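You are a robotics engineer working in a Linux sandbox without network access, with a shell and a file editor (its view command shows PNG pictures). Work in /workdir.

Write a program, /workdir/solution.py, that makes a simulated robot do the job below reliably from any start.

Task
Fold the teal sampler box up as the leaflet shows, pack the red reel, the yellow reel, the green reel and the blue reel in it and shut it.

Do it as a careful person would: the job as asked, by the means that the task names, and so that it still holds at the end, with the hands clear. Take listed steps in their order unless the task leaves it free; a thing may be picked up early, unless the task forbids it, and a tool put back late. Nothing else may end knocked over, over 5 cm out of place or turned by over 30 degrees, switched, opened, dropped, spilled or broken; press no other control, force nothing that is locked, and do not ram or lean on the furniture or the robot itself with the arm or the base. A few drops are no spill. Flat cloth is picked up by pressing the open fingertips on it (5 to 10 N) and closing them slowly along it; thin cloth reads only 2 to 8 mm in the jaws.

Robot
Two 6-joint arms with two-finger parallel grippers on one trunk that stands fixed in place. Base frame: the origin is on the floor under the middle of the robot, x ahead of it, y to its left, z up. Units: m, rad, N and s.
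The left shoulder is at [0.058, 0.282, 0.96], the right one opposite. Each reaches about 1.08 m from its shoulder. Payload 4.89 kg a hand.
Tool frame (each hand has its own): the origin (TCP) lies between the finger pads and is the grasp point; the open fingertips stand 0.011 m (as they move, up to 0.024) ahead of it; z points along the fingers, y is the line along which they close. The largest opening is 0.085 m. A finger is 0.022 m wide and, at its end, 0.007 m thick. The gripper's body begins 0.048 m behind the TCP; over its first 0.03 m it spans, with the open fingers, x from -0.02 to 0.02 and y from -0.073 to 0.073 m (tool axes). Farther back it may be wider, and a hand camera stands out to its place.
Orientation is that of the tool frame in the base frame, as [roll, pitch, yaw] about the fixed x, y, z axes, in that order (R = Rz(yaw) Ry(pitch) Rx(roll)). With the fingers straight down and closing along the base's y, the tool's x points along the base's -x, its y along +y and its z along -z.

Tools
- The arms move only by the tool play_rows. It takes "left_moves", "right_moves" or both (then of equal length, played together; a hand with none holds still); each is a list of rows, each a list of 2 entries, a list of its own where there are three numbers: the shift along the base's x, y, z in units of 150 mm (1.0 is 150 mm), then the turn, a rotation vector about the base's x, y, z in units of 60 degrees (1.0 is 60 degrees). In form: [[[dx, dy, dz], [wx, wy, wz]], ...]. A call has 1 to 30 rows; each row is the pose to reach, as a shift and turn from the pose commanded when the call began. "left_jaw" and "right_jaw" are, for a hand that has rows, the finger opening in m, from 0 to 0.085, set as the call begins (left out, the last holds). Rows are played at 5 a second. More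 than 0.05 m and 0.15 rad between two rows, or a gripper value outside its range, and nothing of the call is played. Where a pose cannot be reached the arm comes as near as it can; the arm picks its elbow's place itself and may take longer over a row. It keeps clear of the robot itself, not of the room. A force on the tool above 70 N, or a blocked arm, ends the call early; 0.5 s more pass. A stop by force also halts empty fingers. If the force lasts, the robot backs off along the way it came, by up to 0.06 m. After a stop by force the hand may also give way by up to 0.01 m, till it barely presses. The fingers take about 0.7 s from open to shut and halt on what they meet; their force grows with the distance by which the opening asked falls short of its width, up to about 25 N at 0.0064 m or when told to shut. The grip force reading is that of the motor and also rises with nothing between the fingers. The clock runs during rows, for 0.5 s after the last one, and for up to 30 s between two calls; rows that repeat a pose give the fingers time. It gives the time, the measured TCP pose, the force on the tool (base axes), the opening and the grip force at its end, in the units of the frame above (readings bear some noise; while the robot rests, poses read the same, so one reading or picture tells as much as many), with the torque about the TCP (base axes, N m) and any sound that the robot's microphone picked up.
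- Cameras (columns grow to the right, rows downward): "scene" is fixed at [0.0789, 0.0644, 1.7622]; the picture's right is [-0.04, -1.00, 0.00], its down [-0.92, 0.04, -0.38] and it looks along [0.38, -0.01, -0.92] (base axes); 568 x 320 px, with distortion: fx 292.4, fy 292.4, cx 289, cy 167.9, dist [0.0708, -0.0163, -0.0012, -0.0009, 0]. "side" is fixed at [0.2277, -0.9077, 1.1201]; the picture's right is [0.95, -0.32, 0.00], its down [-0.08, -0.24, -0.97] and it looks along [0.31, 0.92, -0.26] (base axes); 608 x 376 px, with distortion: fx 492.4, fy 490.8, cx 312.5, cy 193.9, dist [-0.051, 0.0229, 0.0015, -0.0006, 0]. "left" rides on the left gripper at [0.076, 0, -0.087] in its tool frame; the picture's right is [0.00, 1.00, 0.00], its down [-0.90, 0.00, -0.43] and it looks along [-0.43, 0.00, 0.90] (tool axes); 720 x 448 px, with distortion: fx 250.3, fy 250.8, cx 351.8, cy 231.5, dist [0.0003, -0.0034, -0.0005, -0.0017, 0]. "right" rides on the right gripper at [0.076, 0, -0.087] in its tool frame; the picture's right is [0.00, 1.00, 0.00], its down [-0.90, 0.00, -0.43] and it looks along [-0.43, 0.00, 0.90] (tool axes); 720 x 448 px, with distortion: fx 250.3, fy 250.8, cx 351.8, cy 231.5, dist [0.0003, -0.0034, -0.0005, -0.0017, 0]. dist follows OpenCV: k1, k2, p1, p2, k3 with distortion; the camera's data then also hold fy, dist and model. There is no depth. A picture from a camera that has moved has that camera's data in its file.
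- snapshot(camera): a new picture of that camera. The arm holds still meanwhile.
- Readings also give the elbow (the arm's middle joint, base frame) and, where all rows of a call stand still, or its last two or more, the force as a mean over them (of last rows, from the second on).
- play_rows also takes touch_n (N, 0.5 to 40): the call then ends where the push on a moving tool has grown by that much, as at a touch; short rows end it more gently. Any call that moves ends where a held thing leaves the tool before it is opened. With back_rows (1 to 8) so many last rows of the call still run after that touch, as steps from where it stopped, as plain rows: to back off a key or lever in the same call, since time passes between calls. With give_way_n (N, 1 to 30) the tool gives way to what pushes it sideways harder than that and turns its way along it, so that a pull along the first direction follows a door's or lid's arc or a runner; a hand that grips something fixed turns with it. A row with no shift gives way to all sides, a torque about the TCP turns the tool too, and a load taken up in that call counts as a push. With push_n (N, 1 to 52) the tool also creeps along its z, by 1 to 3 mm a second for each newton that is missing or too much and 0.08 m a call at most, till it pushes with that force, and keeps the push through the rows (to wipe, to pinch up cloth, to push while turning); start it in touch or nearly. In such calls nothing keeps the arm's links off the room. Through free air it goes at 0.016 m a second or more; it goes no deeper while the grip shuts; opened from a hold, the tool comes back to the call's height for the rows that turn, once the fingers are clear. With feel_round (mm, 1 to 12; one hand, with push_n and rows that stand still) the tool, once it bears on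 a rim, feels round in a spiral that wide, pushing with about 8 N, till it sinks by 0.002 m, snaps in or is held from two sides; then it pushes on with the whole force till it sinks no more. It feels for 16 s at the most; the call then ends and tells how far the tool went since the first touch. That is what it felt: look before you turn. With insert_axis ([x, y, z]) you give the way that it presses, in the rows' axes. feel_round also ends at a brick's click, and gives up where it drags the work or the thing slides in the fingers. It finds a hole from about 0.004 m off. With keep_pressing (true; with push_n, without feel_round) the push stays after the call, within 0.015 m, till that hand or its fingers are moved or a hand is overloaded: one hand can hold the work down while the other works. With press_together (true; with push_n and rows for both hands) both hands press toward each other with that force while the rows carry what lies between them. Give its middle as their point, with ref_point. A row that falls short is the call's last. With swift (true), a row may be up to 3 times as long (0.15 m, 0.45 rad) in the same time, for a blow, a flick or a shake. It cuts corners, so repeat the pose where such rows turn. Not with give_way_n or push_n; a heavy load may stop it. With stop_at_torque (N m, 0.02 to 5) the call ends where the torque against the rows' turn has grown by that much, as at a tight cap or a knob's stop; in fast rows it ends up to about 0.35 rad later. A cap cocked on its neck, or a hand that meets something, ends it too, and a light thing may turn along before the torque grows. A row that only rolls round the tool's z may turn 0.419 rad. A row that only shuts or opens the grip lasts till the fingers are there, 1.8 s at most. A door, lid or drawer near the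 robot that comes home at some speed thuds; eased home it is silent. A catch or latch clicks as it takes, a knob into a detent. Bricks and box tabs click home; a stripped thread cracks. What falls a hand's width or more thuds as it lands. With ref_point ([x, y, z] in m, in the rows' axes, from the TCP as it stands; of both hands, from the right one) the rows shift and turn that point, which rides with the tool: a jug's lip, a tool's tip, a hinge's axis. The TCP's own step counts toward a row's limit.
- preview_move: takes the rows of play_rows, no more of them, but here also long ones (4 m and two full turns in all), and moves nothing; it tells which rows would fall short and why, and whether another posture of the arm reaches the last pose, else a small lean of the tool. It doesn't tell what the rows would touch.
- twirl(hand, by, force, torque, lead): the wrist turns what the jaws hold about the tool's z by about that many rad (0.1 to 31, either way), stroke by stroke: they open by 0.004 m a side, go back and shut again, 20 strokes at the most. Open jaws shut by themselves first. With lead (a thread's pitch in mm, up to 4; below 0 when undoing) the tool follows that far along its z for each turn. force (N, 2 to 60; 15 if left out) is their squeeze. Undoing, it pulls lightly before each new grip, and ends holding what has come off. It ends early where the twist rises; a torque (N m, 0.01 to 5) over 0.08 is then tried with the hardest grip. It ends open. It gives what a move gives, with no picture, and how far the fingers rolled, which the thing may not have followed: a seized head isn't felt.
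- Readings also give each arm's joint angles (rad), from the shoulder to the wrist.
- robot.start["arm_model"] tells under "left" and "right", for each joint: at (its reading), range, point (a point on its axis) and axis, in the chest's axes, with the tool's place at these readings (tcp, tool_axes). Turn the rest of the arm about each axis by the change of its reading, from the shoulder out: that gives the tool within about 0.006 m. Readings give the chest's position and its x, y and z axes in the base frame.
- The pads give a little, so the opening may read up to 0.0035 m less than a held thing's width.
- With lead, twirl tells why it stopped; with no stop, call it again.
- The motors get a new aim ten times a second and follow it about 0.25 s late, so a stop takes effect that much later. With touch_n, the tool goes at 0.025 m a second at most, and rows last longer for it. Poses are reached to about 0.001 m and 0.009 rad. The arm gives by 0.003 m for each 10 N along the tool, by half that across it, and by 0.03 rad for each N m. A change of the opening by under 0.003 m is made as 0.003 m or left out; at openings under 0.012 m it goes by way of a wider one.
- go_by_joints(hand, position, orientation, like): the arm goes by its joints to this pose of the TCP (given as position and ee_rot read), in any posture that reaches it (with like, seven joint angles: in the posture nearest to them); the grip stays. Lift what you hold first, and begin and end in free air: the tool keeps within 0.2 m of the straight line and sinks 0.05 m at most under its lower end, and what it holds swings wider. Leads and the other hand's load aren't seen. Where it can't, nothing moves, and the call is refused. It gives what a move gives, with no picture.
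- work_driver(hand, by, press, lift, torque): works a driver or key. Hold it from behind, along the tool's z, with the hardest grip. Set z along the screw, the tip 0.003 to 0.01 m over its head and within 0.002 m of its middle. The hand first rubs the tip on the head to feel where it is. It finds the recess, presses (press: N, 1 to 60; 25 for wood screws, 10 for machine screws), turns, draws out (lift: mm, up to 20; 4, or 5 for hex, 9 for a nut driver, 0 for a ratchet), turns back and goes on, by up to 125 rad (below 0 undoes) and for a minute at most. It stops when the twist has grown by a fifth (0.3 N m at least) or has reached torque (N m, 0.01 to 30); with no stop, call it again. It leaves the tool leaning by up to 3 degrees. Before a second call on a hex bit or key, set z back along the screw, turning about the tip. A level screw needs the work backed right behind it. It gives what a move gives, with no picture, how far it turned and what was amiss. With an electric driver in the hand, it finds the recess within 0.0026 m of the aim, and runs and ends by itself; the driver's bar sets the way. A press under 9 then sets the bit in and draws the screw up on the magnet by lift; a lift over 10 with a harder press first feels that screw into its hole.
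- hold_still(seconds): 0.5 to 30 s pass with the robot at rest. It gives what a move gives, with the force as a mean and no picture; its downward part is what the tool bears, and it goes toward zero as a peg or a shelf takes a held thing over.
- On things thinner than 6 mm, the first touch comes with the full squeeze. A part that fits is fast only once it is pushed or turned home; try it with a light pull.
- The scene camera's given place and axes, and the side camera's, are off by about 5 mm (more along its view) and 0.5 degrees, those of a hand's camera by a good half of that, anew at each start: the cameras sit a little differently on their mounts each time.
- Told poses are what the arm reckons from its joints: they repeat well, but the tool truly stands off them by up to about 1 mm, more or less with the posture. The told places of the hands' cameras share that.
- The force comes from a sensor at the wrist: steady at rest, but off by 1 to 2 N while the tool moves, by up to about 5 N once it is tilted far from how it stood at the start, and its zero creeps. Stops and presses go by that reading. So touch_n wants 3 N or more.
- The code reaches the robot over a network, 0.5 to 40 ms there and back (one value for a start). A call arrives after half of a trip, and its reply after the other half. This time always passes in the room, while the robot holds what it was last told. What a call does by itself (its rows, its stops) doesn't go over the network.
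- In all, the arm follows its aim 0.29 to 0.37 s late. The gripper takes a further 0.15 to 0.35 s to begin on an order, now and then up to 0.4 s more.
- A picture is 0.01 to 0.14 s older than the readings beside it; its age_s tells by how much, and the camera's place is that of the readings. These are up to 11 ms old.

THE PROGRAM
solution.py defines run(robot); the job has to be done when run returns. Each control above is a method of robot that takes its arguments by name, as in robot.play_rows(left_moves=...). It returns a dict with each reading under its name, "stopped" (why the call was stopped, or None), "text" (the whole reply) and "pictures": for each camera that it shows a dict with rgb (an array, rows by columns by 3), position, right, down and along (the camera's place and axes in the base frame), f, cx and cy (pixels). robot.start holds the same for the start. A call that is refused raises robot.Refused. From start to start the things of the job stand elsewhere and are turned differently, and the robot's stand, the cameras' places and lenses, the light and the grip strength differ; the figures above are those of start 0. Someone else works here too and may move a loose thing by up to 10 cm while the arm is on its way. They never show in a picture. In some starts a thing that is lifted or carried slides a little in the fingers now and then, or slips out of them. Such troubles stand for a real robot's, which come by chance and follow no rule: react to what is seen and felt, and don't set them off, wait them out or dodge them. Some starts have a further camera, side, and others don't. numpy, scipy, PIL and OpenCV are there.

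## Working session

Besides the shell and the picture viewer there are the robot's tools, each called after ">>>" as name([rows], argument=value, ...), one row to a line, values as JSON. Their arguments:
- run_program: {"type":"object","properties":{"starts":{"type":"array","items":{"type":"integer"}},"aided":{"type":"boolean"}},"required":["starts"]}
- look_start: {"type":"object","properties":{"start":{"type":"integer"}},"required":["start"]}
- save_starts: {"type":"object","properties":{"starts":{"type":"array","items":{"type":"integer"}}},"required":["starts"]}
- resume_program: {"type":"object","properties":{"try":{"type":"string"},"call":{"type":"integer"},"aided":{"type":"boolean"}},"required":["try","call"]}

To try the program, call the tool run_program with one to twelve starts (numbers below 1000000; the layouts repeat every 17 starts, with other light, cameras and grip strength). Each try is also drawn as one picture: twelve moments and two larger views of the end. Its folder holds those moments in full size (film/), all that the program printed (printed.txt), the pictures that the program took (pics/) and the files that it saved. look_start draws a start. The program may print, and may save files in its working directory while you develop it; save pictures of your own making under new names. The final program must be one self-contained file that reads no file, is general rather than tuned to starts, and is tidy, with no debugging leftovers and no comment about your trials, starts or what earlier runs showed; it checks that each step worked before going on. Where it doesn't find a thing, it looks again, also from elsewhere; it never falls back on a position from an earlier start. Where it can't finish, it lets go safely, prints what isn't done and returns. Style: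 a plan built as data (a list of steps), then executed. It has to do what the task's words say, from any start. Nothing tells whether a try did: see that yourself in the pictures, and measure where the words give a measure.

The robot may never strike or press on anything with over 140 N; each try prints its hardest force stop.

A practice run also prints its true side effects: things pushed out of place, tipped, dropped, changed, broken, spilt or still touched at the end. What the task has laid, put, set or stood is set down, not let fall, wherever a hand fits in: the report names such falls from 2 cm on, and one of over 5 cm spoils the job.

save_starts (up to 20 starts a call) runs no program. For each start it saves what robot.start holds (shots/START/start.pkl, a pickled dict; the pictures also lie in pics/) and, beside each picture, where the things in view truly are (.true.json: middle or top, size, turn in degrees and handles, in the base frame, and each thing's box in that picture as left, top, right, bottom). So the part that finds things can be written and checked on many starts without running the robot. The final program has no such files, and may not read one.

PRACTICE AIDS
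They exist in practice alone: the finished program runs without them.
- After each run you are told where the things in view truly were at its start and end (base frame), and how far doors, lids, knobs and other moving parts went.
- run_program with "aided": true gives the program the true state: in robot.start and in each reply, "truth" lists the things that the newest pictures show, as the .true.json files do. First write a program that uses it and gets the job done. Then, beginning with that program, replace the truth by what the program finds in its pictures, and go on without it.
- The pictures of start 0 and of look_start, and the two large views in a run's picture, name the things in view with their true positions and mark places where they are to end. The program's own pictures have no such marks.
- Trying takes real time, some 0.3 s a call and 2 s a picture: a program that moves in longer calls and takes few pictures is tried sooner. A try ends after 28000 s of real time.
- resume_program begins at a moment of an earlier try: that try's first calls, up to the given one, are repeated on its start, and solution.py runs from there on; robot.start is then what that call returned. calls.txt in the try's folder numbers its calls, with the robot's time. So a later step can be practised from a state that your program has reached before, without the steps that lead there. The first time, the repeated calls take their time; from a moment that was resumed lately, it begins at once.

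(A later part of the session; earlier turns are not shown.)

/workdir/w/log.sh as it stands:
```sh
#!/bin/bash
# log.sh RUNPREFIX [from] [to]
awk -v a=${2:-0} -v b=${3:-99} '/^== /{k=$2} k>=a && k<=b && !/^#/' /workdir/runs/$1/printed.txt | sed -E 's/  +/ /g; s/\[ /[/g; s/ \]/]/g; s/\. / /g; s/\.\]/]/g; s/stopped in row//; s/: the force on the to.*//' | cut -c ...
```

>>> run_program(starts=[7,9,12,13,14,15], aided=true)

```text
start 7: the program ran to its end; ended at 188 s after 90 calls; force stops 1, the hardest at 87 N; side effects: none; picture: runs/034_start7/film.png
truly, at the start (base frame, m): teal sampler box middle [0.526, -0.167, 0.746], turned 70.0 degrees; red reel middle [0.286, 0.053, 0.761], turned -97.0 degrees; teal sampler box inside top [0.524, -0.167, 0.748], turned 70.0 degrees; yellow reel middle [0.355, 0.057, 0.761], turned -86.0 degrees; green reel middle [0.456, 0.023, 0.761], turned -82.0 degrees; blue reel middle [0.546, 0.002, 0.761], turned 173.0 degrees; corner post middle [0.57, 0.185, 0.768], turned -90.0 degrees; corner post middle [0.57, 0.235, 0.768], turned -90.0 degrees; corner post middle [0.57, 0.285, 0.768], turned -90.0 degrees; side rail middle [0.62, 0.26, 0.753], turned -90.0 degrees; side rail middle [0.668, 0.26, 0.753], turned -90.0 degrees; end board middle [0.515, 0.11, 0.765], turned 0.0 degrees; corner post middle [0.57, 0.335, 0.768], turned -90.0 degrees; teal sampler box left front ear middle [0.581, -0.298, 0.746], turned to -0.0 degrees (shut 90.0, open 0.0); show tray leaflet middle [0.804, 0.375, 0.884], turned -90.0 degrees; teal sampler box wall top middle [0.639, -0.208, 0.746], turned to -0.0 degrees (shut 90.0, open 0.0)
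truly, at the end (base frame, m): teal sampler box middle [0.507, -0.143, 0.747], turned 87.0 degrees; red reel middle [0.286, 0.053, 0.761], turned -97.0 degrees; teal sampler box inside top [0.505, -0.143, 0.748], turned 87.0 degrees; yellow reel middle [0.355, 0.057, 0.761], turned -86.0 degrees; green reel middle [0.456, 0.023, 0.761], turned -82.0 degrees; blue reel middle [0.546, 0.002, 0.761], turned 173.0 degrees; teal sampler box inner wall middle [0.583, -0.147, 0.794], turned to 60.8 degrees (shut 90.0, open 0.0); teal sampler box right side middle [0.511, -0.061, 0.769], turned to 88.1 degrees (shut 90.0, open 0.0); teal sampler box left side middle [0.503, -0.226, 0.769], turned to 88.1 degrees (shut 90.0, open 0.0); teal sampler box right front ear middle [0.579, -0.093, 0.77], turned to 85.7 degrees (shut 90.0, open 0.0); teal sampler box wall top middle [0.606, -0.148, 0.785], turned to 54.0 degrees (shut 90.0, open 0.0); teal sampler box left front ear middle [0.574, -0.201, 0.77], turned to 85.7 degrees (shut 90.0, open 0.0); teal sampler box right back ear middle [0.438, -0.083, 0.77], turned to 83.8 degrees (shut 90.0, open 0.0); teal sampler box left back ear middle [0.433, -0.197, 0.77], turned to 85.0 degrees (shut 90.0, open 0.0); teal sampler box front wall middle [0.592, -0.148, 0.764], turned to 50.8 degrees (shut 90.0, open 0.0); teal sampler box back wall middle [0.412, -0.139, 0.747], turned to 0.1 degrees (shut 90.0, open 0.0)
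truly, parts that move: teal sampler box left front ear turns from 90 (shut) to 0 (open) degrees: -0 at the start, -47.9 to 156.5 on the way, 85.7 at the end; teal sampler box wall top turns from 90 (shut) to 0 (open) degrees: -0 at the start, -0 to 97.2 on the way, 54 at the end; teal sampler box right back ear turns from 90 (shut) to 0 (open) degrees: 0 at the start, -50.3 to 163.8 on the way, 83.8 at the end; teal sampler box left side turns from 90 (shut) to 0 (open) degrees: 0 at the start, 0 to 151.5 on the way, 88.1 at the end; teal sampler box left back ear turns from 90 (shut) to 0 (open) degrees: 0 at the start, -47.9 to 165.3 on the way, 85 at the end; teal sampler box right side turns from 90 (shut) to 0 (open) degrees: 0 at the start, 0 to 152.2 on the way, 88.1 at the end; teal sampler box right lid wing turns from 90 (shut) to 0 (open) degrees: 0 at the start, 0 to 0 on the way, -0 at the end; teal sampler box back wall turns from 90 (shut) to 0 (open) degrees: -0 at the start, -2.1 to 1.4 on the way, 0.1 at the end
                                                                                                                                                                                                                                                                                                                                                                                                                                                                                                                                                                                                                                                                                                                                                                                                                                                                                                                                                                                                                                                                                                                                                                                                                                                                                                                                                                                                         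                                                                                                                                                                                                                                                                                                                                                                                                                                                                                                                                                                                                                                                                                                                                                                                                                                                                                                                                                                                                                                                                                                                                         FAILED 6 fold the front wall up and lock it 187.8

start 9: the program ran to its end; ended at 415 s after 206 calls; force stops 0; side effects: none; picture: runs/034_start9/film.png
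truly, at the start (base frame, m): teal sampler box middle [0.548, -0.012, 0.746], turned -120.0 degrees; red reel middle [0.414, 0.178, 0.761], turned 62.0 degrees; teal sampler box inside top [0.55, -0.013, 0.748], turned -120.0 degrees; yellow reel middle [0.529, 0.198, 0.761], turned -78.0 degrees; green reel middle [0.594, 0.179, 0.761], turned -94.0 degrees; blue reel middle [0.73, 0.126, 0.761], turned 140.0 degrees; teal sampler box right lid wing middle [0.662, -0.187, 0.746], turned to 0.0 degrees (shut 90.0, open 0.0); teal sampler box right back ear middle [0.577, -0.149, 0.746], turned to 0.0 degrees (shut 90.0, open 0.0); show tray middle [0.541, 0.41, 0.757], turned -90.0 degrees; teal sampler box lid middle [0.707, -0.104, 0.746], turned to -0.0 degrees (shut 90.0, open 0.0); teal sampler box back wall middle [0.63, -0.059, 0.746], turned to -0.0 degrees (shut 90.0, open 0.0); teal sampler box right side middle [0.496, -0.102, 0.746], turned to 0.0 degrees (shut 90.0, open 0.0); teal sampler box lid flap middle [0.78, -0.146, 0.746], turned to 0.0 degrees (shut 90.0, open 0.0); corner post middle [0.72, 0.435, 0.768], turned -90.0 degrees; corner post middle [0.72, 0.385, 0.768], turned -90.0 degrees; corner post middle [0.72, 0.485, 0.768], turned -90.0 degrees
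truly, at the end (base frame, m): teal sampler box middle [0.547, -0.011, 0.746], turned -119.0 degrees; red reel middle [0.509, -0.027, 0.764], turned 53.0 degrees; teal sampler box inside top [0.548, -0.011, 0.748], turned -119.0 degrees; yellow reel middle [0.555, -0.054, 0.764], turned -75.0 degrees; green reel middle [0.589, 0.004, 0.764], turned -54.0 degrees; blue reel middle [0.541, 0.03, 0.764], turned 180.0 degrees; teal sampler box left lid wing middle [0.588, 0.053, 0.774], turned to 95.3 degrees (shut 90.0, open 0.0); teal sampler box right back ear middle [0.579, -0.093, 0.769], turned to 89.5 degrees (shut 90.0, open 0.0); teal sampler box left side middle [0.587, 0.061, 0.769], turned to 89.3 degrees (shut 90.0, open 0.0); teal sampler box back wall middle [0.61, -0.046, 0.769], turned to 87.3 degrees (shut 90.0, open 0.0); teal sampler box right lid wing middle [0.514, -0.079, 0.774], turned to 93.3 degrees (shut 90.0, open 0.0); teal sampler box lid middle [0.553, -0.014, 0.79], turned to 93.6 degrees (shut 90.0, open 0.0); teal sampler box left front ear middle [0.513, 0.069, 0.769], turned to 89.6 degrees (shut 90.0, open 0.0); teal sampler box right side middle [0.507, -0.082, 0.769], turned to 89.3 degrees (shut 90.0, open 0.0); teal sampler box left back ear middle [0.634, 0.005, 0.769], turned to 89.5 degrees (shut 90.0, open 0.0); teal sampler box wall top middle [0.487, 0.023, 0.792], turned to 81.6 degrees (shut 90.0, open 0.0)
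truly, parts that move: teal sampler box right lid wing turns from 90 (shut) to 0 (open) degrees: 0 at the start, -0.5 to 168.1 on the way, 93.3 at the end; teal sampler box right back ear turns from 90 (shut) to 0 (open) degrees: 0 at the start, -50.3 to 166.8 on the way, 89.5 at the end; teal sampler box lid turns from 90 (shut) to 0 (open) degrees: -0 at the start, -0 to 93.6 on the way, 93.6 at the end; teal sampler box back wall turns from 90 (shut) to 0 (open) degrees: -0 at the start, -0.6 to 90.5 on the way, 87.3 at the end; teal sampler box right side turns from 90 (shut) to 0 (open) degrees: 0 at the start, 0 to 152.2 on the way, 89.3 at the end; teal sampler box lid flap turns from 90 (shut) to 0 (open) degrees: 0 at the start, 0 to 125.3 on the way, 86 at the end; teal sampler box left side turns from 90 (shut) to 0 (open) degrees: 0 at the start, 0 to 153.2 on the way, 89.3 at the end; teal sampler box left back ear turns from 90 (shut) to 0 (open) degrees: 0 at the start, -54 to 165.9 on the way, 89.5 at the end
                                                                                                                                                                                                                                                                                                                                                                                                                                                                                                                                                                                                                                                                                                                                                                                                                                                                                                                                                                                                                                                                                                                                                                                                                                                                                                                                                                                                              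                                                                                                                                                                                                                                                                                                                                                                                                                                                                                                                                                                                                                                                                                                                                                                                                                                                                                                                                                                                                                                                                                                                                                                           DONE 414.7

start 12: the program ran to its end; ended at 293 s after 145 calls; force stops 0; side effects: none; picture: runs/034_start12/film.png
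truly, at the start (base frame, m): teal sampler box middle [0.344, -0.108, 0.746], turned -102.0 degrees; red reel middle [0.245, 0.096, 0.761], turned 162.0 degrees; teal sampler box inside top [0.346, -0.108, 0.748], turned -102.0 degrees; yellow reel middle [0.359, 0.107, 0.761], turned 148.0 degrees; green reel middle [0.464, 0.103, 0.761], turned -115.0 degrees; blue reel middle [0.595, 0.073, 0.761], turned -103.0 degrees; corner post middle [0.57, 0.235, 0.768], turned -90.0 degrees; corner post middle [0.57, 0.285, 0.768], turned -90.0 degrees; end board middle [0.515, 0.16, 0.765], turned 0.0 degrees; side rail middle [0.62, 0.31, 0.753], turned -90.0 degrees; corner post middle [0.57, 0.335, 0.768], turned -90.0 degrees; side rail middle [0.668, 0.31, 0.753], turned -90.0 degrees; teal sampler box lid flap middle [0.606, -0.164, 0.746], turned to 0.0 degrees (shut 90.0, open 0.0); teal sampler box right lid wing middle [0.506, -0.239, 0.746], turned to 0.0 degrees (shut 90.0, open 0.0); corner post middle [0.57, 0.385, 0.768], turned -90.0 degrees; teal sampler box lid middle [0.523, -0.146, 0.746], turned to -0.0 degrees (shut 90.0, open 0.0)
truly, at the end (base frame, m): teal sampler box middle [0.396, -0.106, 0.747], turned -101.0 degrees; red reel middle [0.245, 0.096, 0.761], turned 162.0 degrees; teal sampler box inside top [0.397, -0.107, 0.748], turned -101.0 degrees; yellow reel middle [0.359, 0.107, 0.761], turned 148.0 degrees; green reel middle [0.464, 0.103, 0.761], turned -115.0 degrees; blue reel middle [0.595, 0.073, 0.761], turned -103.0 degrees; teal sampler box lid flap middle [0.659, -0.157, 0.747], turned to 0.0 degrees (shut 90.0, open 0.0); teal sampler box lid middle [0.576, -0.141, 0.747], turned to 0.0 degrees (shut 90.0, open 0.0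); teal sampler box back wall middle [0.488, -0.124, 0.747], turned to -0.1 degrees (shut 90.0, open 0.0); teal sampler box left lid wing middle [0.593, -0.068, 0.763], turned to 95.8 degrees (shut 90.0, open 0.0); teal sampler box left back ear middle [0.475, -0.064, 0.77], turned to 86.2 degrees (shut 90.0, open 0.0); teal sampler box right back ear middle [0.454, -0.175, 0.77], turned to 85.7 degrees (shut 90.0, open 0.0); teal sampler box right lid wing middle [0.564, -0.216, 0.763], turned to 94.5 degrees (shut 90.0, open 0.0); teal sampler box left side middle [0.411, -0.026, 0.769], turned to 88.7 degrees (shut 90.0, open 0.0); sampler box leaflet middle [0.804, -0.03, 0.884], turned -90.0 degrees; teal sampler box right side middle [0.38, -0.187, 0.769], turned to 88.7 degrees (shut 90.0, open 0.0)
truly, parts that move: teal sampler box lid flap turns from 90 (shut) to 0 (open) degrees: 0 at the start, -0.1 to 1.7 on the way, 0 at the end; teal sampler box right lid wing turns from 90 (shut) to 0 (open) degrees: 0 at the start, 0 to 168.6 on the way, 94.5 at the end; teal sampler box lid turns from 90 (shut) to 0 (open) degrees: -0 at the start, -0 to 0.2 on the way, 0 at the end; teal sampler box right back ear turns from 90 (shut) to 0 (open) degrees: 0 at the start, -54.8 to 165.7 on the way, 85.7 at the end; teal sampler box left back ear turns from 90 (shut) to 0 (open) degrees: 0 at the start, -53.9 to 166.4 on the way, 86.2 at the end; teal sampler box left side turns from 90 (shut) to 0 (open) degrees: 0 at the start, 0 to 153.2 on the way, 88.7 at the end; teal sampler box back wall turns from 90 (shut) to 0 (open) degrees: -0 at the start, -0.6 to 0.2 on the way, -0.1 at the end; teal sampler box right side turns from 90 (shut) to 0 (open) degrees: 0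 at the start, 0 to 153.4 on the way, 88.7 at the end
                                                                                                                                                                                                                                                                                                                                                                                                                                                                                                                                                                                                                                                                                                                                                                                                                                                                                                                                                                                                                                                                                                                                                                                                                                                                                                                                                                                                                                                                                                                                                                                                                                                                                                                                                                                                                                                                                                                                                                                                                                                                                                                                                                                                                                                                                                                                                                                                                                          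                                                                                                                          FAILED 10 crease the flap 292.9

start 13: the program ran to its end; ended at 201 s after 95 calls; force stops 1, the hardest at 70 N; side effects: none; picture: runs/034_start13/film.png
truly, at the start (base frame, m): teal sampler box middle [0.446, -0.078, 0.746], turned -107.0 degrees; red reel middle [0.291, 0.062, 0.761], turned 123.0 degrees; teal sampler box inside top [0.448, -0.079, 0.748], turned -107.0 degrees; yellow reel middle [0.416, 0.085, 0.761], turned 101.0 degrees; green reel middle [0.504, 0.095, 0.761], turned -108.0 degrees; blue reel middle [0.6, 0.058, 0.761], turned -113.0 degrees; corner post middle [0.62, 0.235, 0.768], turned -90.0 degrees; corner post middle [0.62, 0.285, 0.768], turned -90.0 degrees; end board middle [0.565, 0.16, 0.765], turned 0.0 degrees; corner post middle [0.62, 0.335, 0.768], turned -90.0 degrees; side rail middle [0.67, 0.31, 0.753], turned -90.0 degrees; corner post middle [0.62, 0.385, 0.768], turned -90.0 degrees; show tray middle [0.441, 0.31, 0.757], turned -90.0 degrees; light switch rocker middle [0.936, -0.2, 1.143], turned to 7.0 degrees (shut -7.0, open 7.0); teal sampler box right lid wing middle [0.597, -0.222, 0.746], turned to 0.0 degrees (shut 90.0, open 0.0); side rail middle [0.718, 0.31, 0.753], turned -90.0 degrees
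truly, at the end (base frame, m): teal sampler box middle [0.448, -0.082, 0.746], turned -109.0 degrees; red reel middle [0.291, 0.062, 0.761], turned 123.0 degrees; teal sampler box inside top [0.45, -0.082, 0.748], turned -109.0 degrees; yellow reel middle [0.416, 0.085, 0.761], turned 101.0 degrees; green reel middle [0.504, 0.095, 0.761], turned -108.0 degrees; blue reel middle [0.6, 0.058, 0.761], turned -113.0 degrees; teal sampler box left side middle [0.476, -0.002, 0.769], turned to 82.4 degrees (shut 90.0, open 0.0); teal sampler box left back ear middle [0.534, -0.048, 0.772], turned to 85.2 degrees (shut 90.0, open 0.0); teal sampler box right front ear middle [0.36, -0.111, 0.773], turned to 80.0 degrees (shut 90.0, open 0.0); teal sampler box inner wall middle [0.356, -0.05, 0.801], turned to 62.5 degrees (shut 90.0, open 0.0); teal sampler box right side middle [0.42, -0.162, 0.769], turned to 82.0 degrees (shut 90.0, open 0.0); teal sampler box front wall middle [0.364, -0.053, 0.761], turned to 41.2 degrees (shut 90.0, open 0.0); teal sampler box wall top middle [0.347, -0.046, 0.779], turned to 17.2 degrees (shut 90.0, open 0.0); teal sampler box left front ear middle [0.398, -0.004, 0.773], turned to 80.6 degrees (shut 90.0, open 0.0); teal sampler box right back ear middle [0.495, -0.161, 0.772], turned to 85.4 degrees (shut 90.0, open 0.0); teal sampler box back wall middle [0.537, -0.112, 0.747], turned to 0.0 degrees (shut 90.0, open 0.0)
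truly, parts that move: light switch rocker turns from -7 (shut) to 7 (open) degrees: 7 at the start, 7 to 7 on the way, 7 at the end; teal sampler box right lid wing turns from 90 (shut) to 0 (open) degrees: 0 at the start, 0 to 0 on the way, -0 at the end; teal sampler box right back ear turns from 90 (shut) to 0 (open) degrees: 0 at the start, -54.1 to 165.7 on the way, 85.4 at the end; teal sampler box left side turns from 90 (shut) to 0 (open) degrees: -0 at the start, -0 to 152.8 on the way, 82.4 at the end; teal sampler box left back ear turns from 90 (shut) to 0 (open) degrees: 0 at the start, -52.5 to 165.2 on the way, 85.2 at the end; teal sampler box back wall turns from 90 (shut) to 0 (open) degrees: -0 at the start, -0.1 to 0.2 on the way, 0 at the end; teal sampler box right side turns from 90 (shut) to 0 (open) degrees: 0 at the start, 0 to 153.3 on the way, 82 at the end; teal sampler box lid turns from 90 (shut) to 0 (open) degrees: -0 at the start, -0 to -0 on the way, -0 at the end
                                                                                                                                                                                                                                                                                                                                                                                                                                                                                                                                                                                                                                                                                                                                                                                                                                                                                                                                                                                                                                                                                                                                                                                                                                                                                                                                                                                                                                        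                                                                                                                                                                                                                                                                                                                                                                                                                                                                                                                                                                                                                                                                                                                                                                                                                                                                                                                                                                                                                                                                                                          FAILED 6 fold the front wall up and lock it 200.7

start 14: the program ran to its end; ended at 395 s after 204 calls; force stops 0; side effects: none; picture: runs/034_start14/film.png
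truly, at the start (base frame, m): teal sampler box middle [0.426, -0.18, 0.746], turned -106.0 degrees; red reel middle [0.295, 0.013, 0.761], turned -83.0 degrees; teal sampler box inside top [0.427, -0.181, 0.748], turned -106.0 degrees; yellow reel middle [0.382, 0.003, 0.761], turned 134.0 degrees; green reel middle [0.614, -0.004, 0.761], turned -55.0 degrees; blue reel middle [0.461, 0.001, 0.761], turned -80.0 degrees; teal sampler box right lid wing middle [0.579, -0.321, 0.746], turned to 0.0 degrees (shut 90.0, open 0.0); teal sampler box right back ear middle [0.488, -0.306, 0.746], turned to 0.0 degrees (shut 90.0, open 0.0); teal sampler box lid middle [0.602, -0.23, 0.746], turned to 0.0 degrees (shut 90.0, open 0.0); teal sampler box back wall middle [0.516, -0.206, 0.746], turned to -0.0 degrees (shut 90.0, open 0.0); teal sampler box right side middle [0.397, -0.281, 0.746], turned to 0.0 degrees (shut 90.0, open 0.0); teal sampler box lid flap middle [0.683, -0.253, 0.746], turned to 0.0 degrees (shut 90.0, open 0.0); corner post middle [0.57, 0.185, 0.768], turned -90.0 degrees; corner post middle [0.57, 0.235, 0.768], turned -90.0 degrees; corner post middle [0.57, 0.135, 0.768], turned -90.0 degrees; corner post middle [0.57, 0.285, 0.768], turned -90.0 degrees
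truly, at the end (base frame, m): teal sampler box middle [0.402, -0.181, 0.746], turned -104.0 degrees; red reel middle [0.371, -0.206, 0.764], turned -76.0 degrees; teal sampler box inside top [0.404, -0.182, 0.748], turned -104.0 degrees; yellow reel middle [0.423, -0.22, 0.764], turned 141.0 degrees; green reel middle [0.439, -0.155, 0.764], turned -48.0 degrees; blue reel middle [0.387, -0.143, 0.764], turned -73.0 degrees; teal sampler box left lid wing middle [0.425, -0.109, 0.775], turned to 94.6 degrees (shut 90.0, open 0.0); teal sampler box right back ear middle [0.455, -0.252, 0.769], turned to 89.5 degrees (shut 90.0, open 0.0); teal sampler box left side middle [0.422, -0.102, 0.769], turned to 89.1 degrees (shut 90.0, open 0.0); teal sampler box right lid wing middle [0.389, -0.256, 0.775], turned to 94.9 degrees (shut 90.0, open 0.0); teal sampler box right side middle [0.383, -0.261, 0.769], turned to 89.1 degrees (shut 90.0, open 0.0); teal sampler box left back ear middle [0.482, -0.143, 0.769], turned to 89.5 degrees (shut 90.0, open 0.0); teal sampler box lid middle [0.409, -0.183, 0.792], turned to 92.5 degrees (shut 90.0, open 0.0); teal sampler box back wall middle [0.473, -0.199, 0.769], turned to 87.2 degrees (shut 90.0, open 0.0); teal sampler box left front ear middle [0.349, -0.113, 0.769], turned to 89.6 degrees (shut 90.0, open 0.0); teal sampler box wall top middle [0.336, -0.165, 0.792], turned to 79.0 degrees (shut 90.0, open 0.0)
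truly, parts that move: teal sampler box right lid wing turns from 90 (shut) to 0 (open) degrees: 0 at the start, 0 to 171.6 on the way, 94.9 at the end; teal sampler box right back ear turns from 90 (shut) to 0 (open) degrees: 0 at the start, -57.3 to 166 on the way, 89.5 at the end; teal sampler box lid turns from 90 (shut) to 0 (open) degrees: 0 at the start, 0 to 92.5 on the way, 92.5 at the end; teal sampler box back wall turns from 90 (shut) to 0 (open) degrees: -0 at the start, -0.6 to 90.5 on the way, 87.2 at the end; teal sampler box right side turns from 90 (shut) to 0 (open) degrees: 0 at the start, 0 to 154.2 on the way, 89.1 at the end; teal sampler box lid flap turns from 90 (shut) to 0 (open) degrees: 0 at the start, 0 to 124.3 on the way, 87 at the end; teal sampler box left back ear turns from 90 (shut) to 0 (open) degrees: 0 at the start, -48.9 to 166.5 on the way, 89.5 at the end; teal sampler box left side turns from 90 (shut) to 0 (open) degrees: 0 at the start, 0 to 151.8 on the way, 89.1 at the end
                                                                                                                                                                                                                                                                                                                                                                                                                                                                                                                                                                                                                                                                                                                                                                                                                                                                                                                                                                                                                                                                                                                                                                                                                                                                                                                                                                                                                   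                                                                                                                                                                                                                                                                                                                                                                                                                                                                                                                                                                                                                                                                                                                                                                                                                                                                                                                                                                                                                                                                                                                                                                      DONE 394.8

start 15: the program ran to its end; ended at 197 s after 90 calls; force stops 1, the hardest at 70 N; side effects: none; picture: runs/034_start15/film.png
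truly, at the start (base frame, m): teal sampler box middle [0.543, -0.143, 0.746], turned -120.0 degrees; red reel middle [0.357, 0.037, 0.761], turned -32.0 degrees; teal sampler box inside top [0.544, -0.144, 0.748], turned -120.0 degrees; yellow reel middle [0.434, 0.049, 0.761], turned -90.0 degrees; green reel middle [0.549, 0.054, 0.761], turned 4.0 degrees; blue reel middle [0.696, -0.028, 0.761], turned -66.0 degrees; end board middle [0.615, 0.11, 0.765], turned 0.0 degrees; end board middle [0.43, 0.11, 0.765], turned 0.0 degrees; teal sampler box right side middle [0.491, -0.234, 0.746], turned to 0.0 degrees (shut 90.0, open 0.0); show tray middle [0.491, 0.26, 0.757], turned -90.0 degrees; corner post middle [0.67, 0.185, 0.768], turned -90.0 degrees; teal sampler box right back ear middle [0.572, -0.28, 0.746], turned to 0.0 degrees (shut 90.0, open 0.0); corner post middle [0.67, 0.235, 0.768], turned -90.0 degrees; teal sampler box back wall middle [0.625, -0.19, 0.746], turned to -0.0 degrees (shut 90.0, open 0.0); teal sampler box right front ear middle [0.407, -0.186, 0.746], turned to -0.0 degrees (shut 90.0, open 0.0); teal sampler box front wall middle [0.461, -0.096, 0.746], turned to -0.0 degrees (shut 90.0, open 0.0)
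truly, at the end (base frame, m): teal sampler box middle [0.548, -0.137, 0.746], turned -119.0 degrees; red reel middle [0.357, 0.037, 0.761], turned -32.0 degrees; teal sampler box inside top [0.549, -0.138, 0.748], turned -119.0 degrees; yellow reel middle [0.434, 0.049, 0.761], turned -90.0 degrees; green reel middle [0.549, 0.054, 0.761], turned 4.0 degrees; blue reel middle [0.696, -0.028, 0.761], turned -66.0 degrees; teal sampler box left back ear middle [0.638, -0.119, 0.772], turned to 85.9 degrees (shut 90.0, open 0.0); teal sampler box left side middle [0.589, -0.063, 0.769], turned to 82.1 degrees (shut 90.0, open 0.0); teal sampler box right front ear middle [0.457, -0.151, 0.773], turned to 81.3 degrees (shut 90.0, open 0.0); teal sampler box inner wall middle [0.463, -0.089, 0.802], turned to 62.3 degrees (shut 90.0, open 0.0); teal sampler box right side middle [0.506, -0.21, 0.769], turned to 82.4 degrees (shut 90.0, open 0.0); teal sampler box front wall middle [0.471, -0.094, 0.762], turned to 42.3 degrees (shut 90.0, open 0.0); teal sampler box wall top middle [0.455, -0.085, 0.78], turned to 16.7 degrees (shut 90.0, open 0.0); teal sampler box left front ear middle [0.512, -0.052, 0.773], turned to 81.5 degrees (shut 90.0, open 0.0); teal sampler box right back ear middle [0.58, -0.223, 0.772], turned to 85.5 degrees (shut 90.0, open 0.0); teal sampler box back wall middle [0.63, -0.183, 0.747], turned to 0.0 degrees (shut 90.0, open 0.0)
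truly, parts that move: teal sampler box right side turns from 90 (shut) to 0 (open) degrees: 0 at the start, 0 to 150.8 on the way, 82.4 at the end; teal sampler box right back ear turns from 90 (shut) to 0 (open) degrees: 0 at the start, -45.4 to 166 on the way, 85.5 at the end; teal sampler box back wall turns from 90 (shut) to 0 (open) degrees: -0 at the start, -0.1 to 0.2 on the way, 0 at the end; teal sampler box right front ear turns from 90 (shut) to 0 (open) degrees: -0 at the start, -45.4 to 157.7 on the way, 81.3 at the end; teal sampler box front wall turns from 90 (shut) to 0 (open) degrees: -0 at the start, -0.2 to 90.6 on the way, 42.3 at the end; teal sampler box left side turns from 90 (shut) to 0 (open) degrees: 0 at the start, 0 to 150.1 on the way, 82.1 at the end; teal sampler box right lid wing turns from 90 (shut) to 0 (open) degrees: 0 at the start, 0 to 0 on the way, -0 at the end; teal sampler box left back ear turns from 90 (shut) to 0 (open) degrees: 0 at the start, -42 to 166.8 on the way, 85.9 at the end
                                                                                                                                                                                                                                                                                                                                                                                                                                                                                                                                                                                                                                                                                                                                                                                                                                                                                                                                                                                                                                                                                                                                                                                                                                                                                                                                                                                                      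                                                                                                                                                                                                                                                                                                                                                                                                                                                                                                                                                                                                                                                                                                                                                                                                                                                                                                                                                                                                                                                                                                                                            FAILED 6 fold the front wall up and lock it 196.8
```

```bash
cd /workdir; cat > w/sum.sh <<'EOF'
#!/bin/bash
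for d in /workdir/runs/$1_start*; do echo "--- $(basename $d)"; grep -vE '^(#|==|  [0-9 ]|\.$)' $d/printed.txt | sed -E 's/^ +//' | cut -c1-200; tail -c 80 $d/printed.txt | sed -E 's/^ +//' | tail -1; done
EOF
bash w/sum.sh 034
```

```text
--- 034_start12
crease the flap: the card's edge slipped off the finger
crease the flap: the card's edge slipped off the finger
crease the flap: the card's edge slipped off the finger
FAILED 10 crease the flap 292.9
--- 034_start13
fold the front wall up and lock it: the double wall isn't between the fingers
fold the front wall up and lock it: the front wall hasn't come up
fold the front wall up and lock it: the front wall hasn't come up
FAILED 6 fold the front wall up and lock it 200.7
--- 034_start14
DONE 394.8
--- 034_start15
fold the front wall up and lock it: the double wall isn't between the fingers
fold the front wall up and lock it: the front wall hasn't come up
fold the front wall up and lock it: the front wall hasn't come up
FAILED 6 fold the front wall up and lock it 196.8
--- 034_start7
fold the front wall up and lock it: the card's edge slipped off the finger
fold the front wall up and lock it: the double wall isn't between the fingers
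fold the front wall up and lock it: stopped in row 7 (left hand): the force on the tool passed its limit at 87 N (the readings are from after the stop); the commanded pose is now the measured one
FAILED 6 fold the front wall up and lock it 187.8
--- 034_start9
fold the front wall up and lock it: the card's edge slipped off the finger
DONE 414.7
```

```bash
cd /workdir && for s in 13 15; do echo "#### $s"; W=200 bash w/log.sh 034_start$s 6 6 | head -24; done; for s in 9 14; do echo "#### $s"; W=200 bash w/log.sh 034_start$s 6 6; done
```

```text
#### 13
== 6 fold the front wall up and lock it call 65 t 126.7
 66 set_down:762 r[11.9 -176.5 40.4] F[-0.5 0.3 -0.2] l[-41.8 24.6 40.6] F[-0.4 0.6 -0.3] 
 67 touch:554 r[11.8 -176.1 0.3] F[-0.3 0.7 0.1] l[-41.3 24.9 11.3] F[-0.7 -0.3 0.5]  15 (right hand): the force on the t
 68 hold_down:533 l[-41.6 24.2 7.4] F[-3.4 -1.3 29.7] 
 69 pry:774 r[12.9 -170.3 0.4] F[-0.2 -9.8 0.8] 
 70 pry:779 r[13.2 -142.5 40.3] F[5.6 -8.6 12.5] iw=57.7 wt=9.8 
 71 pry:781 r[12.1 -175.3 3] F[-0.1 0 -0.5] iw=25.6 wt=2.9 
 72 roll_front:870 r[30.5 -29.5 38.7] F[-0.3 -0.5 3.4] fw=90.6 iw=97.3 lfe=91.1 ls=84.1 rfe=91.2 rs=83.8 wt=17.6 
 73 roll_front:874 r[29.9 -37.7 6.7] F[0.2 8.3 11.7] fw=89.4 iw=116.7 lfe=89.5 ls=86.0 rfe=89.5 rs=86.0 wt=38.7 
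 74 rise:565 l[-41.5 24.1 7.7] F[0.1 -1 2.9] box=(440,-85,746,-108,0) fw=86.1 iw=106.3 lbe=85.3 wt=28.2  2 (left hand)
 75 rise:565 l[-41.3 23.7 70.3] F[-0.1 -0 -0.8] fw=49.2 iw=62.6 lfe=84.1 rfe=84.1 wt=17.3 
 76 fold_front:891 l[-34.8 -62.6 9.5] F[0.7 -0.1 2.9] o40.3 box=(449,-82,747,-109,0) fw=0.6 iw=97.2 ls=89.9 rbe=85.4 rfe=80.0 wt=23.9 
 77 grip:558 l[-35 -67.2 8.5] F[0.8 -0.4 1.9] o2.9 fw=8.8 lfe=91.8 
fold the front wall up and lock it: the double wall isn't between the fingers
 78 grip:558 l[-35.1 -67.3 8.7] F[-0.6 -0.4 1.4] o16.7 fw=4.1 iw=91.4 lfe=84.8 wt=22.9 
 79 rise:565 l[-35.2 -67.6 71.9] F[-0.2 0.7 -0.3] o16.7 r[29.9 -40.1 71.8] F[0.9 0.2 0.7] fw=17.2 iw=62.4 lfe=80.8 ls=86.9 wt=17.3 
 80 hover:573 l[-84.8 -30 125.4] F[-0.1 0.2 0.5] r[84.9 -30.1 124.2] F[0.2 0.2 -0.3] 
 fit 82 128 103 [449.3 -82.2 340.4] 744.6 true at [-0.4 0.6] -0.6
 reels 4 r[291 62.2] b[600.4 55.9] y[415.9 84] 
 angle {'front wall': 16, 'wall top': 26.666666666666668, 'inner wall': 53.333333333333336} 0.78
 83 set_down:762 r[11.5 -176.3 40] F[-0.9 0.4 -0] l[-41.9 25.3 41.1] F[-0.3 -0.1 -0.6] 
 84 touch:554 r[11.7 -176.4 0.1] F[-0.4 0.2 0.6] l[-42.1 25 11.2] F[-0.2 -0.2 -0.8]  13 (right hand): the force on the t
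 85 hold_down:533 l[-41.9 24.1 7] F[-2.8 -0.6 29.2] 
 86 roll_front:870 r[29.8 -30 38] F[-0.7 0.3 0.6] fw=39.5 ls=83.9 rs=83.3 
#### 15
== 6 fold the front wall up and lock it call 60 t 122.3
 61 set_down:762 r[12.3 -176.1 40.3] F[-0.6 0.4 0.5] l[-42.4 25 40] F[1.6 0.2 0.6] 
 62 touch:554 r[11.9 -176 -0.2] F[-0.3 0.2 1] l[-42.4 25.3 11.2] F[1.6 -0.3 0.5]  14 (right hand): the force on the t
 63 hold_down:533 l[-42.4 23.9 6.7] F[0.4 -1.7 25.6] 
 64 pry:774 r[13.1 -171.1 -0.1] F[1.5 -11.7 1.9] 
 65 pry:779 r[13.5 -143 40.5] F[5 -8.6 11.8] box=(545,-146,746,-119,0) iw=56.8 wt=11.8 
 66 pry:781 r[12.4 -175 3] F[-0.3 0.1 0.3] iw=25.1 wt=3.7 
 67 roll_front:870 r[30.6 -29.9 39.3] F[-1.7 -0.5 3.6] fw=90.6 iw=93.9 lfe=91.2 ls=84.0 rfe=91.2 rs=84.1 wt=19.2 
 68 roll_front:874 r[29.8 -38.5 7.1] F[-1.1 7.4 11.8] fw=89.4 iw=116.4 lfe=89.5 ls=85.9 rfe=89.5 rs=85.9 wt=38.1 
 69 rise:565 l[-42.3 24.3 7.5] F[1.5 -2 1.9] box=(535,-141,746,-121,0) fw=86.9 iw=108.6 lbe=86.1 wt=28.7  3 (left hand)
 70 rise:565 l[-42.5 24.5 70] F[1.5 -0.7 -0.3] fw=49.3 iw=62.4 lfe=84.0 rfe=84.0 wt=16.9 
 71 fold_front:891 l[-35 -61.2 9.7] F[2.1 0.1 2.8] o41.6 box=(550,-140,747,-121,0) fw=-0.0 iw=97.0 lfe=83.0 ls=88.1 rbe=85.6 rfe=81.3 wt=21.2 
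 72 grip:558 l[-34.6 -67.2 7.4] F[1.7 0.3 1.4] o3.2 box=(549,-138,747,-120,0) fw=16.4 iw=62.1 lfe=90.0 wt=16.7 
fold the front wall up and lock it: the double wall isn't between the fingers
 73 grip:558 l[-34.8 -67 7.7] F[1.1 0.5 1.3] o16.8 fw=14.7 lfe=85.0 
 74 rise:565 l[-35 -66.6 71.7] F[0.8 -1 0.2] o16.8 r[30.4 -40.7 71.5] F[-0.7 -0.7 0.2] fw=16.7 lfe=81.7 ls=85.7 
 75 hover:573 l[-85 -29.2 125.2] F[0.3 -0.1 0.1] r[84.7 -30.7 125.5] F[-0.1 0.1 0.1] 
 fit 77 128 102 [550.1 -137.6 330.6] 744.9 true at [-0 -1.2] -0.4
 reels 5 b[696.6 -29.6] y[434.4 47.1] r[357.7 35.5] g[549.1 52.1] 
 angle {'front wall': 16, 'wall top': 26.666666666666668, 'inner wall': 53.333333333333336} 0.68
 78 set_down:762 r[11.9 -176.9 40.2] F[-0.6 0.3 0.2] l[-42 25.4 39.8] F[0.8 -0.2 0.1] 
 79 touch:554 r[12.2 -176.2 -0.2] F[-0.5 0.1 0.5] l[-42.1 25.3 11.3] F[1.7 -1.1 -0.6]  14 (right hand): the force on the t
 80 hold_down:533 l[-42.1 24.3 6.7] F[-0.1 -2 25.7] 
 81 roll_front:870 r[29.7 -30.6 38.6] F[-0.3 0 0.3] fw=40.4 ls=83.3 rs=83.6 
#### 9
== 6 fold the front wall up and lock it call 60 t 122.0
 61 set_down:762 r[11.7 -176.5 39.7] F[0.5 -0.1 -0.4] l[-42.1 24.5 40] F[-0.1 -0.2 -0.8] 
 62 touch:554 r[11.9 -176.4 0.1] F[0.3 0.2 0.4] l[-42.1 24.7 10.8] F[0.3 0.3 -0.5]  14 (right hand): the force on the t
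 63 hold_down:533 l[-42.1 24.1 6.7] F[-0.8 -1.6 28] 
 64 pry:774 r[11.7 -168.4 2.3] F[1 -3.9 6] 
 65 pry:774 r[11.5 -165.3 3.1] F[0.6 -5 6.2] 
 66 pry:774 r[11.1 -162.3 3] F[1 -4.3 6.7] 
 67 pry:779 r[12.5 -137.5 29.6] F[-0.2 -0.1 -0.1] 
 68 pry:781 r[11.9 -174.6 2.7] F[0 0.2 0.3] 
fold the front wall up and lock it: the card's edge slipped off the finger
 69 rise:565 l[-41.8 24 71.5] F[0.1 -0.4 -0.6] r[11.8 -173.4 72.2] F[-0 0.5 -0.2] 
 70 hover:573 l[-85.1 -30.2 125.1] F[0.2 0.3 -0.4] r[84.8 -29.6 125.3] F[0.7 -0.1 -0.3] 
 fit 72 128 103 [546.8 -12.1 329.5] 744.4 true at [-0.7 1] -0.5
 reels 5 r[413.8 178.7] b[729.3 124.1] y[529.1 198.1] 
 angle {'front wall': 0, 'wall top': 0.0, 'inner wall': 0.0} 0.88
 73 set_down:762 r[12.2 -175.5 39.9] F[-0.9 0.4 0.5] l[-41.9 25.3 40.5] F[0.8 0.3 -0.6] 
 74 touch:554 r[11.6 -175.6 -0] F[-1 -0.3 1.2] l[-42.2 24.7 10.5] F[-0.7 -0.1 -0.2]  14 (right hand): the force on the t
 75 hold_down:533 l[-42 24.1 6.9] F[-1 -2.2 28.2] 
 76 pry:774 r[12.4 -170.7 0.5] F[-0.3 -9.4 2.8] 
 77 pry:774 r[12.8 -169.5 0.7] F[1 -13 3.7] 
 78 pry:779 r[13.1 -143.4 39.2] F[4.8 -10.4 13.1] box=(550,-13,746,-120,0) iw=56.9 wt=7.9 
 79 pry:781 r[12.5 -174.6 2.6] F[0.4 0.1 0.5] iw=25.0 wt=1.1 
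 80 roll_front:870 r[30.6 -30 39.3] F[-1 -0.3 3.7] fw=90.6 iw=100.0 lfe=90.9 ls=84.1 rfe=91.0 rs=83.7 wt=15.1 
 81 roll_front:874 r[29.9 -37.2 8.1] F[-2.5 8.2 12] fw=89.4 iw=116.8 lfe=89.5 ls=86.0 rfe=89.5 rs=85.9 wt=38.3 
 82 rise:565 l[-41.7 25.8 70] F[0.3 -0.1 -0.2] box=(546,-11,746,-120,0) iw=115.0 lbe=85.8 wt=40.3 
 83 fold_front:891 l[-34.9 -61.8 9.5] F[0.1 -0.2 0.2] o39.9 iw=116.2 rbe=86.3 wt=38.8 
 84 grip:558 l[-35.5 -69.6 7.5] F[-1.2 -3.7 1.6] o9.5 fw=90.7 iw=123.3 ls=87.3 rs=87.3 wt=55.2 
 85 fold_front:895 r[30.2 -69.5 60.2] F[-0.9 -0.7 -0.3] box=(548,-13,747,-120,0) iw=120.5 wt=58.8 
 86 fold_front:896 r[30.5 -68.9 50.9] F[3.5 -1.5 18.6] iw=119.5 wt=59.9 
 87 fold_front:899 l[-34.8 -68.2 7.4] F[-0.1 2.1 -0.8] o10.5 r[30.5 -69 50.3] F[2.8 0.1 19.9] iw=110.3 ls=88.3 rs=88.3 wt=69.7 
 88 fold_front:899 l[-34.8 -68.3 7] F[-0.1 2.9 -2] o10.5 r[30.4 -68.7 50] F[3.3 -0.5 21.3] iw=105.9 wt=74.4 
 89 fold_front:899 l[-34.8 -68.5 7.4] F[-1.2 4.1 -0] o9.5 r[30.3 -69.1 49.9] F[3.9 -1.3 26] iw=104.9 wt=75.5 
 90 fold_front:899 l[-35.1 -69.2 7.8] F[0.6 1.1 -0.1] o11.2 r[30.1 -68.2 49.4] F[5.1 -0.4 27.7] iw=98.6 wt=81.7 heard: click, click
 91 grip:558 l[-34.9 -70 10.4] F[0.3 -0.1 -0.4] o30.1 iw=97.1 
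 92 rise:565 l[-34.9 -70.2 70.2] F[0 -0.1 0.1] o30.1 r[29.9 -68.6 69.9] F[-0.1 0.2 -0.4] fw=89.4 
 93 hover:573 l[-84.4 100.1 124.9] F[0.4 1 0.6] r[85.5 100.5 125] F[0.8 0.1 -0.1] 
 fit 95 152 150 [547.4 -11.3 330.2] 744.4 true at [0.8 0] -0.8
 reels 6 r[412.9 180.4] g[594.6 178.9] y[529.4 198.9] 
#### 14
== 6 fold the front wall up and lock it call 61 t 122.7
 62 set_down:762 r[11.8 -175.2 40.2] F[-0.4 0.1 0.6] l[-42.4 24.9 39.8] F[1.2 0.7 1] 
 63 touch:554 r[11.8 -175.6 0.2] F[-0.4 0.6 0.7] l[-42.1 25.3 11.2] F[0.8 1 0.7]  14 (right hand): the force on the t
 64 hold_down:533 l[-42.1 24.2 6] F[-1.1 1.7 28.3] 
 65 pry:774 r[12.6 -170.9 0.5] F[-0.5 -8.6 1.7] 
 66 pry:774 r[13.2 -170.1 0.5] F[0.1 -11.5 2.6] 
 67 pry:779 r[13.8 -143.3 39.3] F[4.7 -10.6 15.4] box=(427,-182,746,-105,0) iw=60.1 wt=6.2 
 68 pry:781 r[11.9 -175.4 2.9] F[-0.6 0.7 0.4] iw=26.8 wt=1.6 
 69 roll_front:870 r[30.4 -30.1 39.3] F[-0.2 0.8 4.1] fw=90.5 iw=100.1 lfe=90.7 ls=84.4 rfe=90.7 rs=84.3 wt=14.9 
 70 roll_front:874 r[29.9 -40.2 5.2] F[-1.3 5.8 9.7] iw=124.0 ls=86.8 rs=86.8 wt=35.6 
 71 rise:565 l[-42.3 25.3 70] F[0.7 1.1 -0.5] lfe=89.8 rfe=89.8 
 72 fold_front:891 l[-35.2 -62.4 8.9] F[0.1 0.3 0.6] o39.9 
 73 grip:558 l[-35.3 -68.9 8.1] F[-0.4 -1.8 2.2] o9.6 iw=122.1 wt=57.1 
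 74 fold_front:895 r[30.1 -69 60.3] F[0.4 0.9 0.7] iw=120.6 wt=58.7 
 75 fold_front:896 r[30.2 -68.1 51.4] F[-0.3 -1.5 23.5] ls=87.8 rs=87.8 wt=59.8 
 76 fold_front:899 l[-35.2 -69.1 7.2] F[1 2.1 0] o9.9 r[30 -68 50.3] F[1.3 -0.8 25.6] iw=107.1 wt=73.1 
 77 fold_front:899 l[-35.2 -69.3 7.4] F[1 1 0.1] o12.9 r[30 -67.7 49.9] F[1.3 -0.4 25.9] iw=99.7 ls=88.8 rs=88.8 wt=79.3 heard: click, click
 78 grip:558 l[-34.7 -69.2 10.1] F[1.1 0.5 -0.2] o29.7 
 79 rise:565 l[-34.8 -69 69.9] F[0.7 0.1 -0.2] o29.7 r[30.5 -68.7 70.1] F[0 0.7 -0.3] fw=89.5 
 80 hover:573 l[-84.9 99.8 124.5] F[-0 0.3 0.3] r[85.3 99.8 124.9] F[0 0.5 0.3] 
 fit 82 116 129 [426.7 -181.2 345.5] 744.9 true at [1 -0.4] -0.5
 reels 3 r[294.8 14.4] b[461.9 1] 
```

```bash
cd /workdir && W=200 bash w/log.sh 034_start7 6 6 | head -42;  W=200 bash w/log.sh 034_start12 10 10 | head -22
```

```text
== 6 fold the front wall up and lock it call 60 t 122.6
 61 set_down:762 r[11.5 -175.9 39.9] F[-0.3 -0.6 0.4] l[-41.6 25.2 40.2] F[0.5 -0.2 0.6] 
 62 touch:554 r[11.5 -175.9 0.2] F[0.3 -0.3 0.7] l[-41.9 25.2 10.6] F[0.3 0.2 1.4]  15 (right hand): the force on the t
 63 hold_down:533 l[-41.9 24.8 6.1] F[-2.7 4.5 27.7] 
 64 pry:774 r[12.6 -168.1 2.8] F[-0.8 -3.6 5.4] 
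 65 pry:774 r[12.5 -165.3 2.8] F[0.2 -3.9 6] 
 66 pry:774 r[12.7 -162.6 3] F[0.2 -3.6 5.2] 
 67 pry:779 r[12.3 -137.4 29] F[0.2 -0.4 0.1] 
 68 pry:781 r[12.4 -174.5 2.9] F[-0.5 -0.1 0] 
fold the front wall up and lock it: the card's edge slipped off the finger
 69 rise:565 l[-41.6 25.2 71.9] F[0.4 -0.2 0.2] r[12.7 -174.4 71.9] F[-0 -0.6 0.2] 
 70 hover:573 l[-84.9 -29.7 125.6] F[0.4 0.7 -0.3] r[85.9 -30.5 124.4] F[0.3 0.5 0.2] 
 fit 72 127 76 [525.5 -168.7 160] 744.9 true at [-0.8 -0.2] -0.0
 reels 3 g[455.3 21.7] r[283.5 53.8] 
 angle {'front wall': 0, 'wall top': 0.0, 'inner wall': 0.0} 0.84
 73 set_down:762 r[12.2 -175.8 39.9] F[-0.3 -0.7 -0.2] l[-41.8 25.5 40.4] F[0.1 -0.4 1] 
 74 touch:554 r[12.4 -176.1 0.2] F[-0.4 -0.8 0.7] l[-41.7 24.7 11.5] F[0 -0.9 1.2]  15 (right hand): the force on the t
 75 hold_down:533 l[-41.8 24.9 6] F[-2.9 4.7 30] 
 76 pry:774 r[13.3 -170.4 1.2] F[0.7 -14.4 0] 
 77 pry:779 r[13.5 -143.5 42.5] F[4.3 -9 9.9] iw=41.3 wt=26.5 
 78 pry:781 r[12.2 -176.1 4.7] F[-0.8 -6.7 2.8] iw=13.3 wt=6.5 
 79 roll_front:870 r[30.4 -29 40] F[-1.2 -1.4 5.2] fw=90.8 iw=47.1 lfe=95.4 ls=85.5 rfe=95.4 rs=85.5 wt=62.0 
 80 roll_front:874 r[30.4 -39.7 5.2] F[0.4 3.6 8] fw=88.6 iw=60.6 lfe=89.5 ls=90.0 rfe=89.5 rs=90.0 wt=97.2 
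 81 rise:565 l[-41.5 25.6 69.8] F[0.5 -1.2 0.3] 
 82 fold_front:891 l[-34.8 -61.4 9.2] F[0.2 -1.2 0.7] o40.1 
 83 grip:558 l[-35.3 -66.8 9] F[0.9 -1 2.9] o21.8 box=(529,-168,746,68,0) iw=77.9 wt=85.0 
fold the front wall up and lock it: the double wall isn't between the fingers
 84 grip:558 l[-35.3 -67.2 9.2] F[-0 0.1 1.1] o35.7 iw=70.8 wt=86.8 
 85 rise:565 l[-35.6 -66.7 71.7] F[0.6 -0.3 -0.2] o36.4 r[30.2 -40.8 71.8] F[0.4 0.3 0] box=(539,-173,788,70,10) bw=1.4 fw=86.0 iw=58.7 wt=80.4 
 86 hover:573 l[-69.7 -29.4 124.6] F[41.7 -5.2 -3.6] o12.2 r[70.5 -27.8 129] F[-42.3 4.6 3.3] box=(498,-159,843,78,9) bw=-2.1 fw=89.9 iw=108.9 lbe=85.2 ls=87.7 rbe=83.9 rs=87.7 wt=70.2 
 fit 88 8 3 [560 -117 177.2] 744.9 true at [45 59.8] 9.2
 89 hover:573 l[-70.4 26.5 212.8] F[-37.9 -2 0.5] o10.5 r[68.7 -1.7 215.8] F[38.4 -0.9 -2.2] box=(457,-158,927,90,7) iw=110.9 wt=69.1  7 (left hand)
fold the front wall up and lock it:  7 (left hand)
 90 grip:558 l[-69.8 28.2 214.5] F[-41.3 5.1 3.7] o24.8 box=(507,-143,747,87,0) bw=0.1 fw=50.8 iw=60.8 lfe=85.7 rfe=85.7 wt=54.0 heard: thud
 FAILED 6 fold the front wall up and lock it 187.8
== 10 crease the flap call 114 t 230.8
 115 set_down:762 r[7.6 296 40] F[-0.8 -0.2 0.1] l[-5.1 144.7 40] F[-1.2 0.7 0.7] 
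 116 touch:554 r[7.8 295.4 -0.1] F[-0.7 0.4 1.1] l[-5.2 144.6 10.8] F[-1.1 0.7 0.8]  15 (right hand): the force on the t
 117 hold_down:533 l[-5.2 144.9 6.5] F[-6.2 -3.6 25] 
 118 pry:774 r[7.8 287.5 2.6] F[-1 3.6 4.6] 
 119 pry:774 r[7.7 284.6 2.7] F[-0.9 3.7 5.6] 
 120 pry:774 r[8 281.8 2.6] F[-0.6 3.3 5.5] 
 121 pry:779 r[7.6 269.7 18.7] F[-0.9 0.6 -0.1] 
 122 pry:781 r[7.9 294 3.3] F[-1.1 0.7 0.3] 
crease the flap: the card's edge slipped off the finger
 123 rise:565 l[-5.4 145.2 72] F[-0.9 0.5 0.2] r[8 293.9 72.1] F[-1 0.5 -0.6] 
 124 hover:573 l[-85 -29.8 124.8] F[0.3 0.5 0] r[84.8 -30.1 124.8] F[-0.4 -0 -0.3] 
 fit 126 67 38 [396.5 -106.9 348.8] 745.3 true at [0.2 -0.5] -0.2
 reels 2 r[245.4 96.9] y[359.8 107.2] 
 127 set_down:762 r[8.1 296.2 40] F[-0.5 1.1 -0.2] l[-5 145.3 40.3] F[-1.2 0 0.4] 
 128 touch:554 r[8 295.5 -0.1] F[-0.7 0.6 0.7] l[-5.4 144.9 11.4] F[-1.3 0.1 1]  15 (right hand): the force on the t
 129 hold_down:533 l[-5.3 145.1 6.3] F[-6.7 -4.8 27] 
 130 pry:774 r[8.1 290.8 1.2] F[-0.9 12.2 0.2] lf=1.7 
 131 pry:779 r[8.2 273.7 24.6] F[-0.5 0.3 -0.1] lf=0.2 
 132 pry:781 r[7.9 294.5 3.2] F[-0.1 0.3 0.2] 
crease the flap: the card's edge slipped off the finger
 133 rise:565 l[-4.8 144.9 71.7] F[-1.5 0.1 0.1] r[8 294.5 71.7] F[0.1 -0.4 -0.5] 
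```

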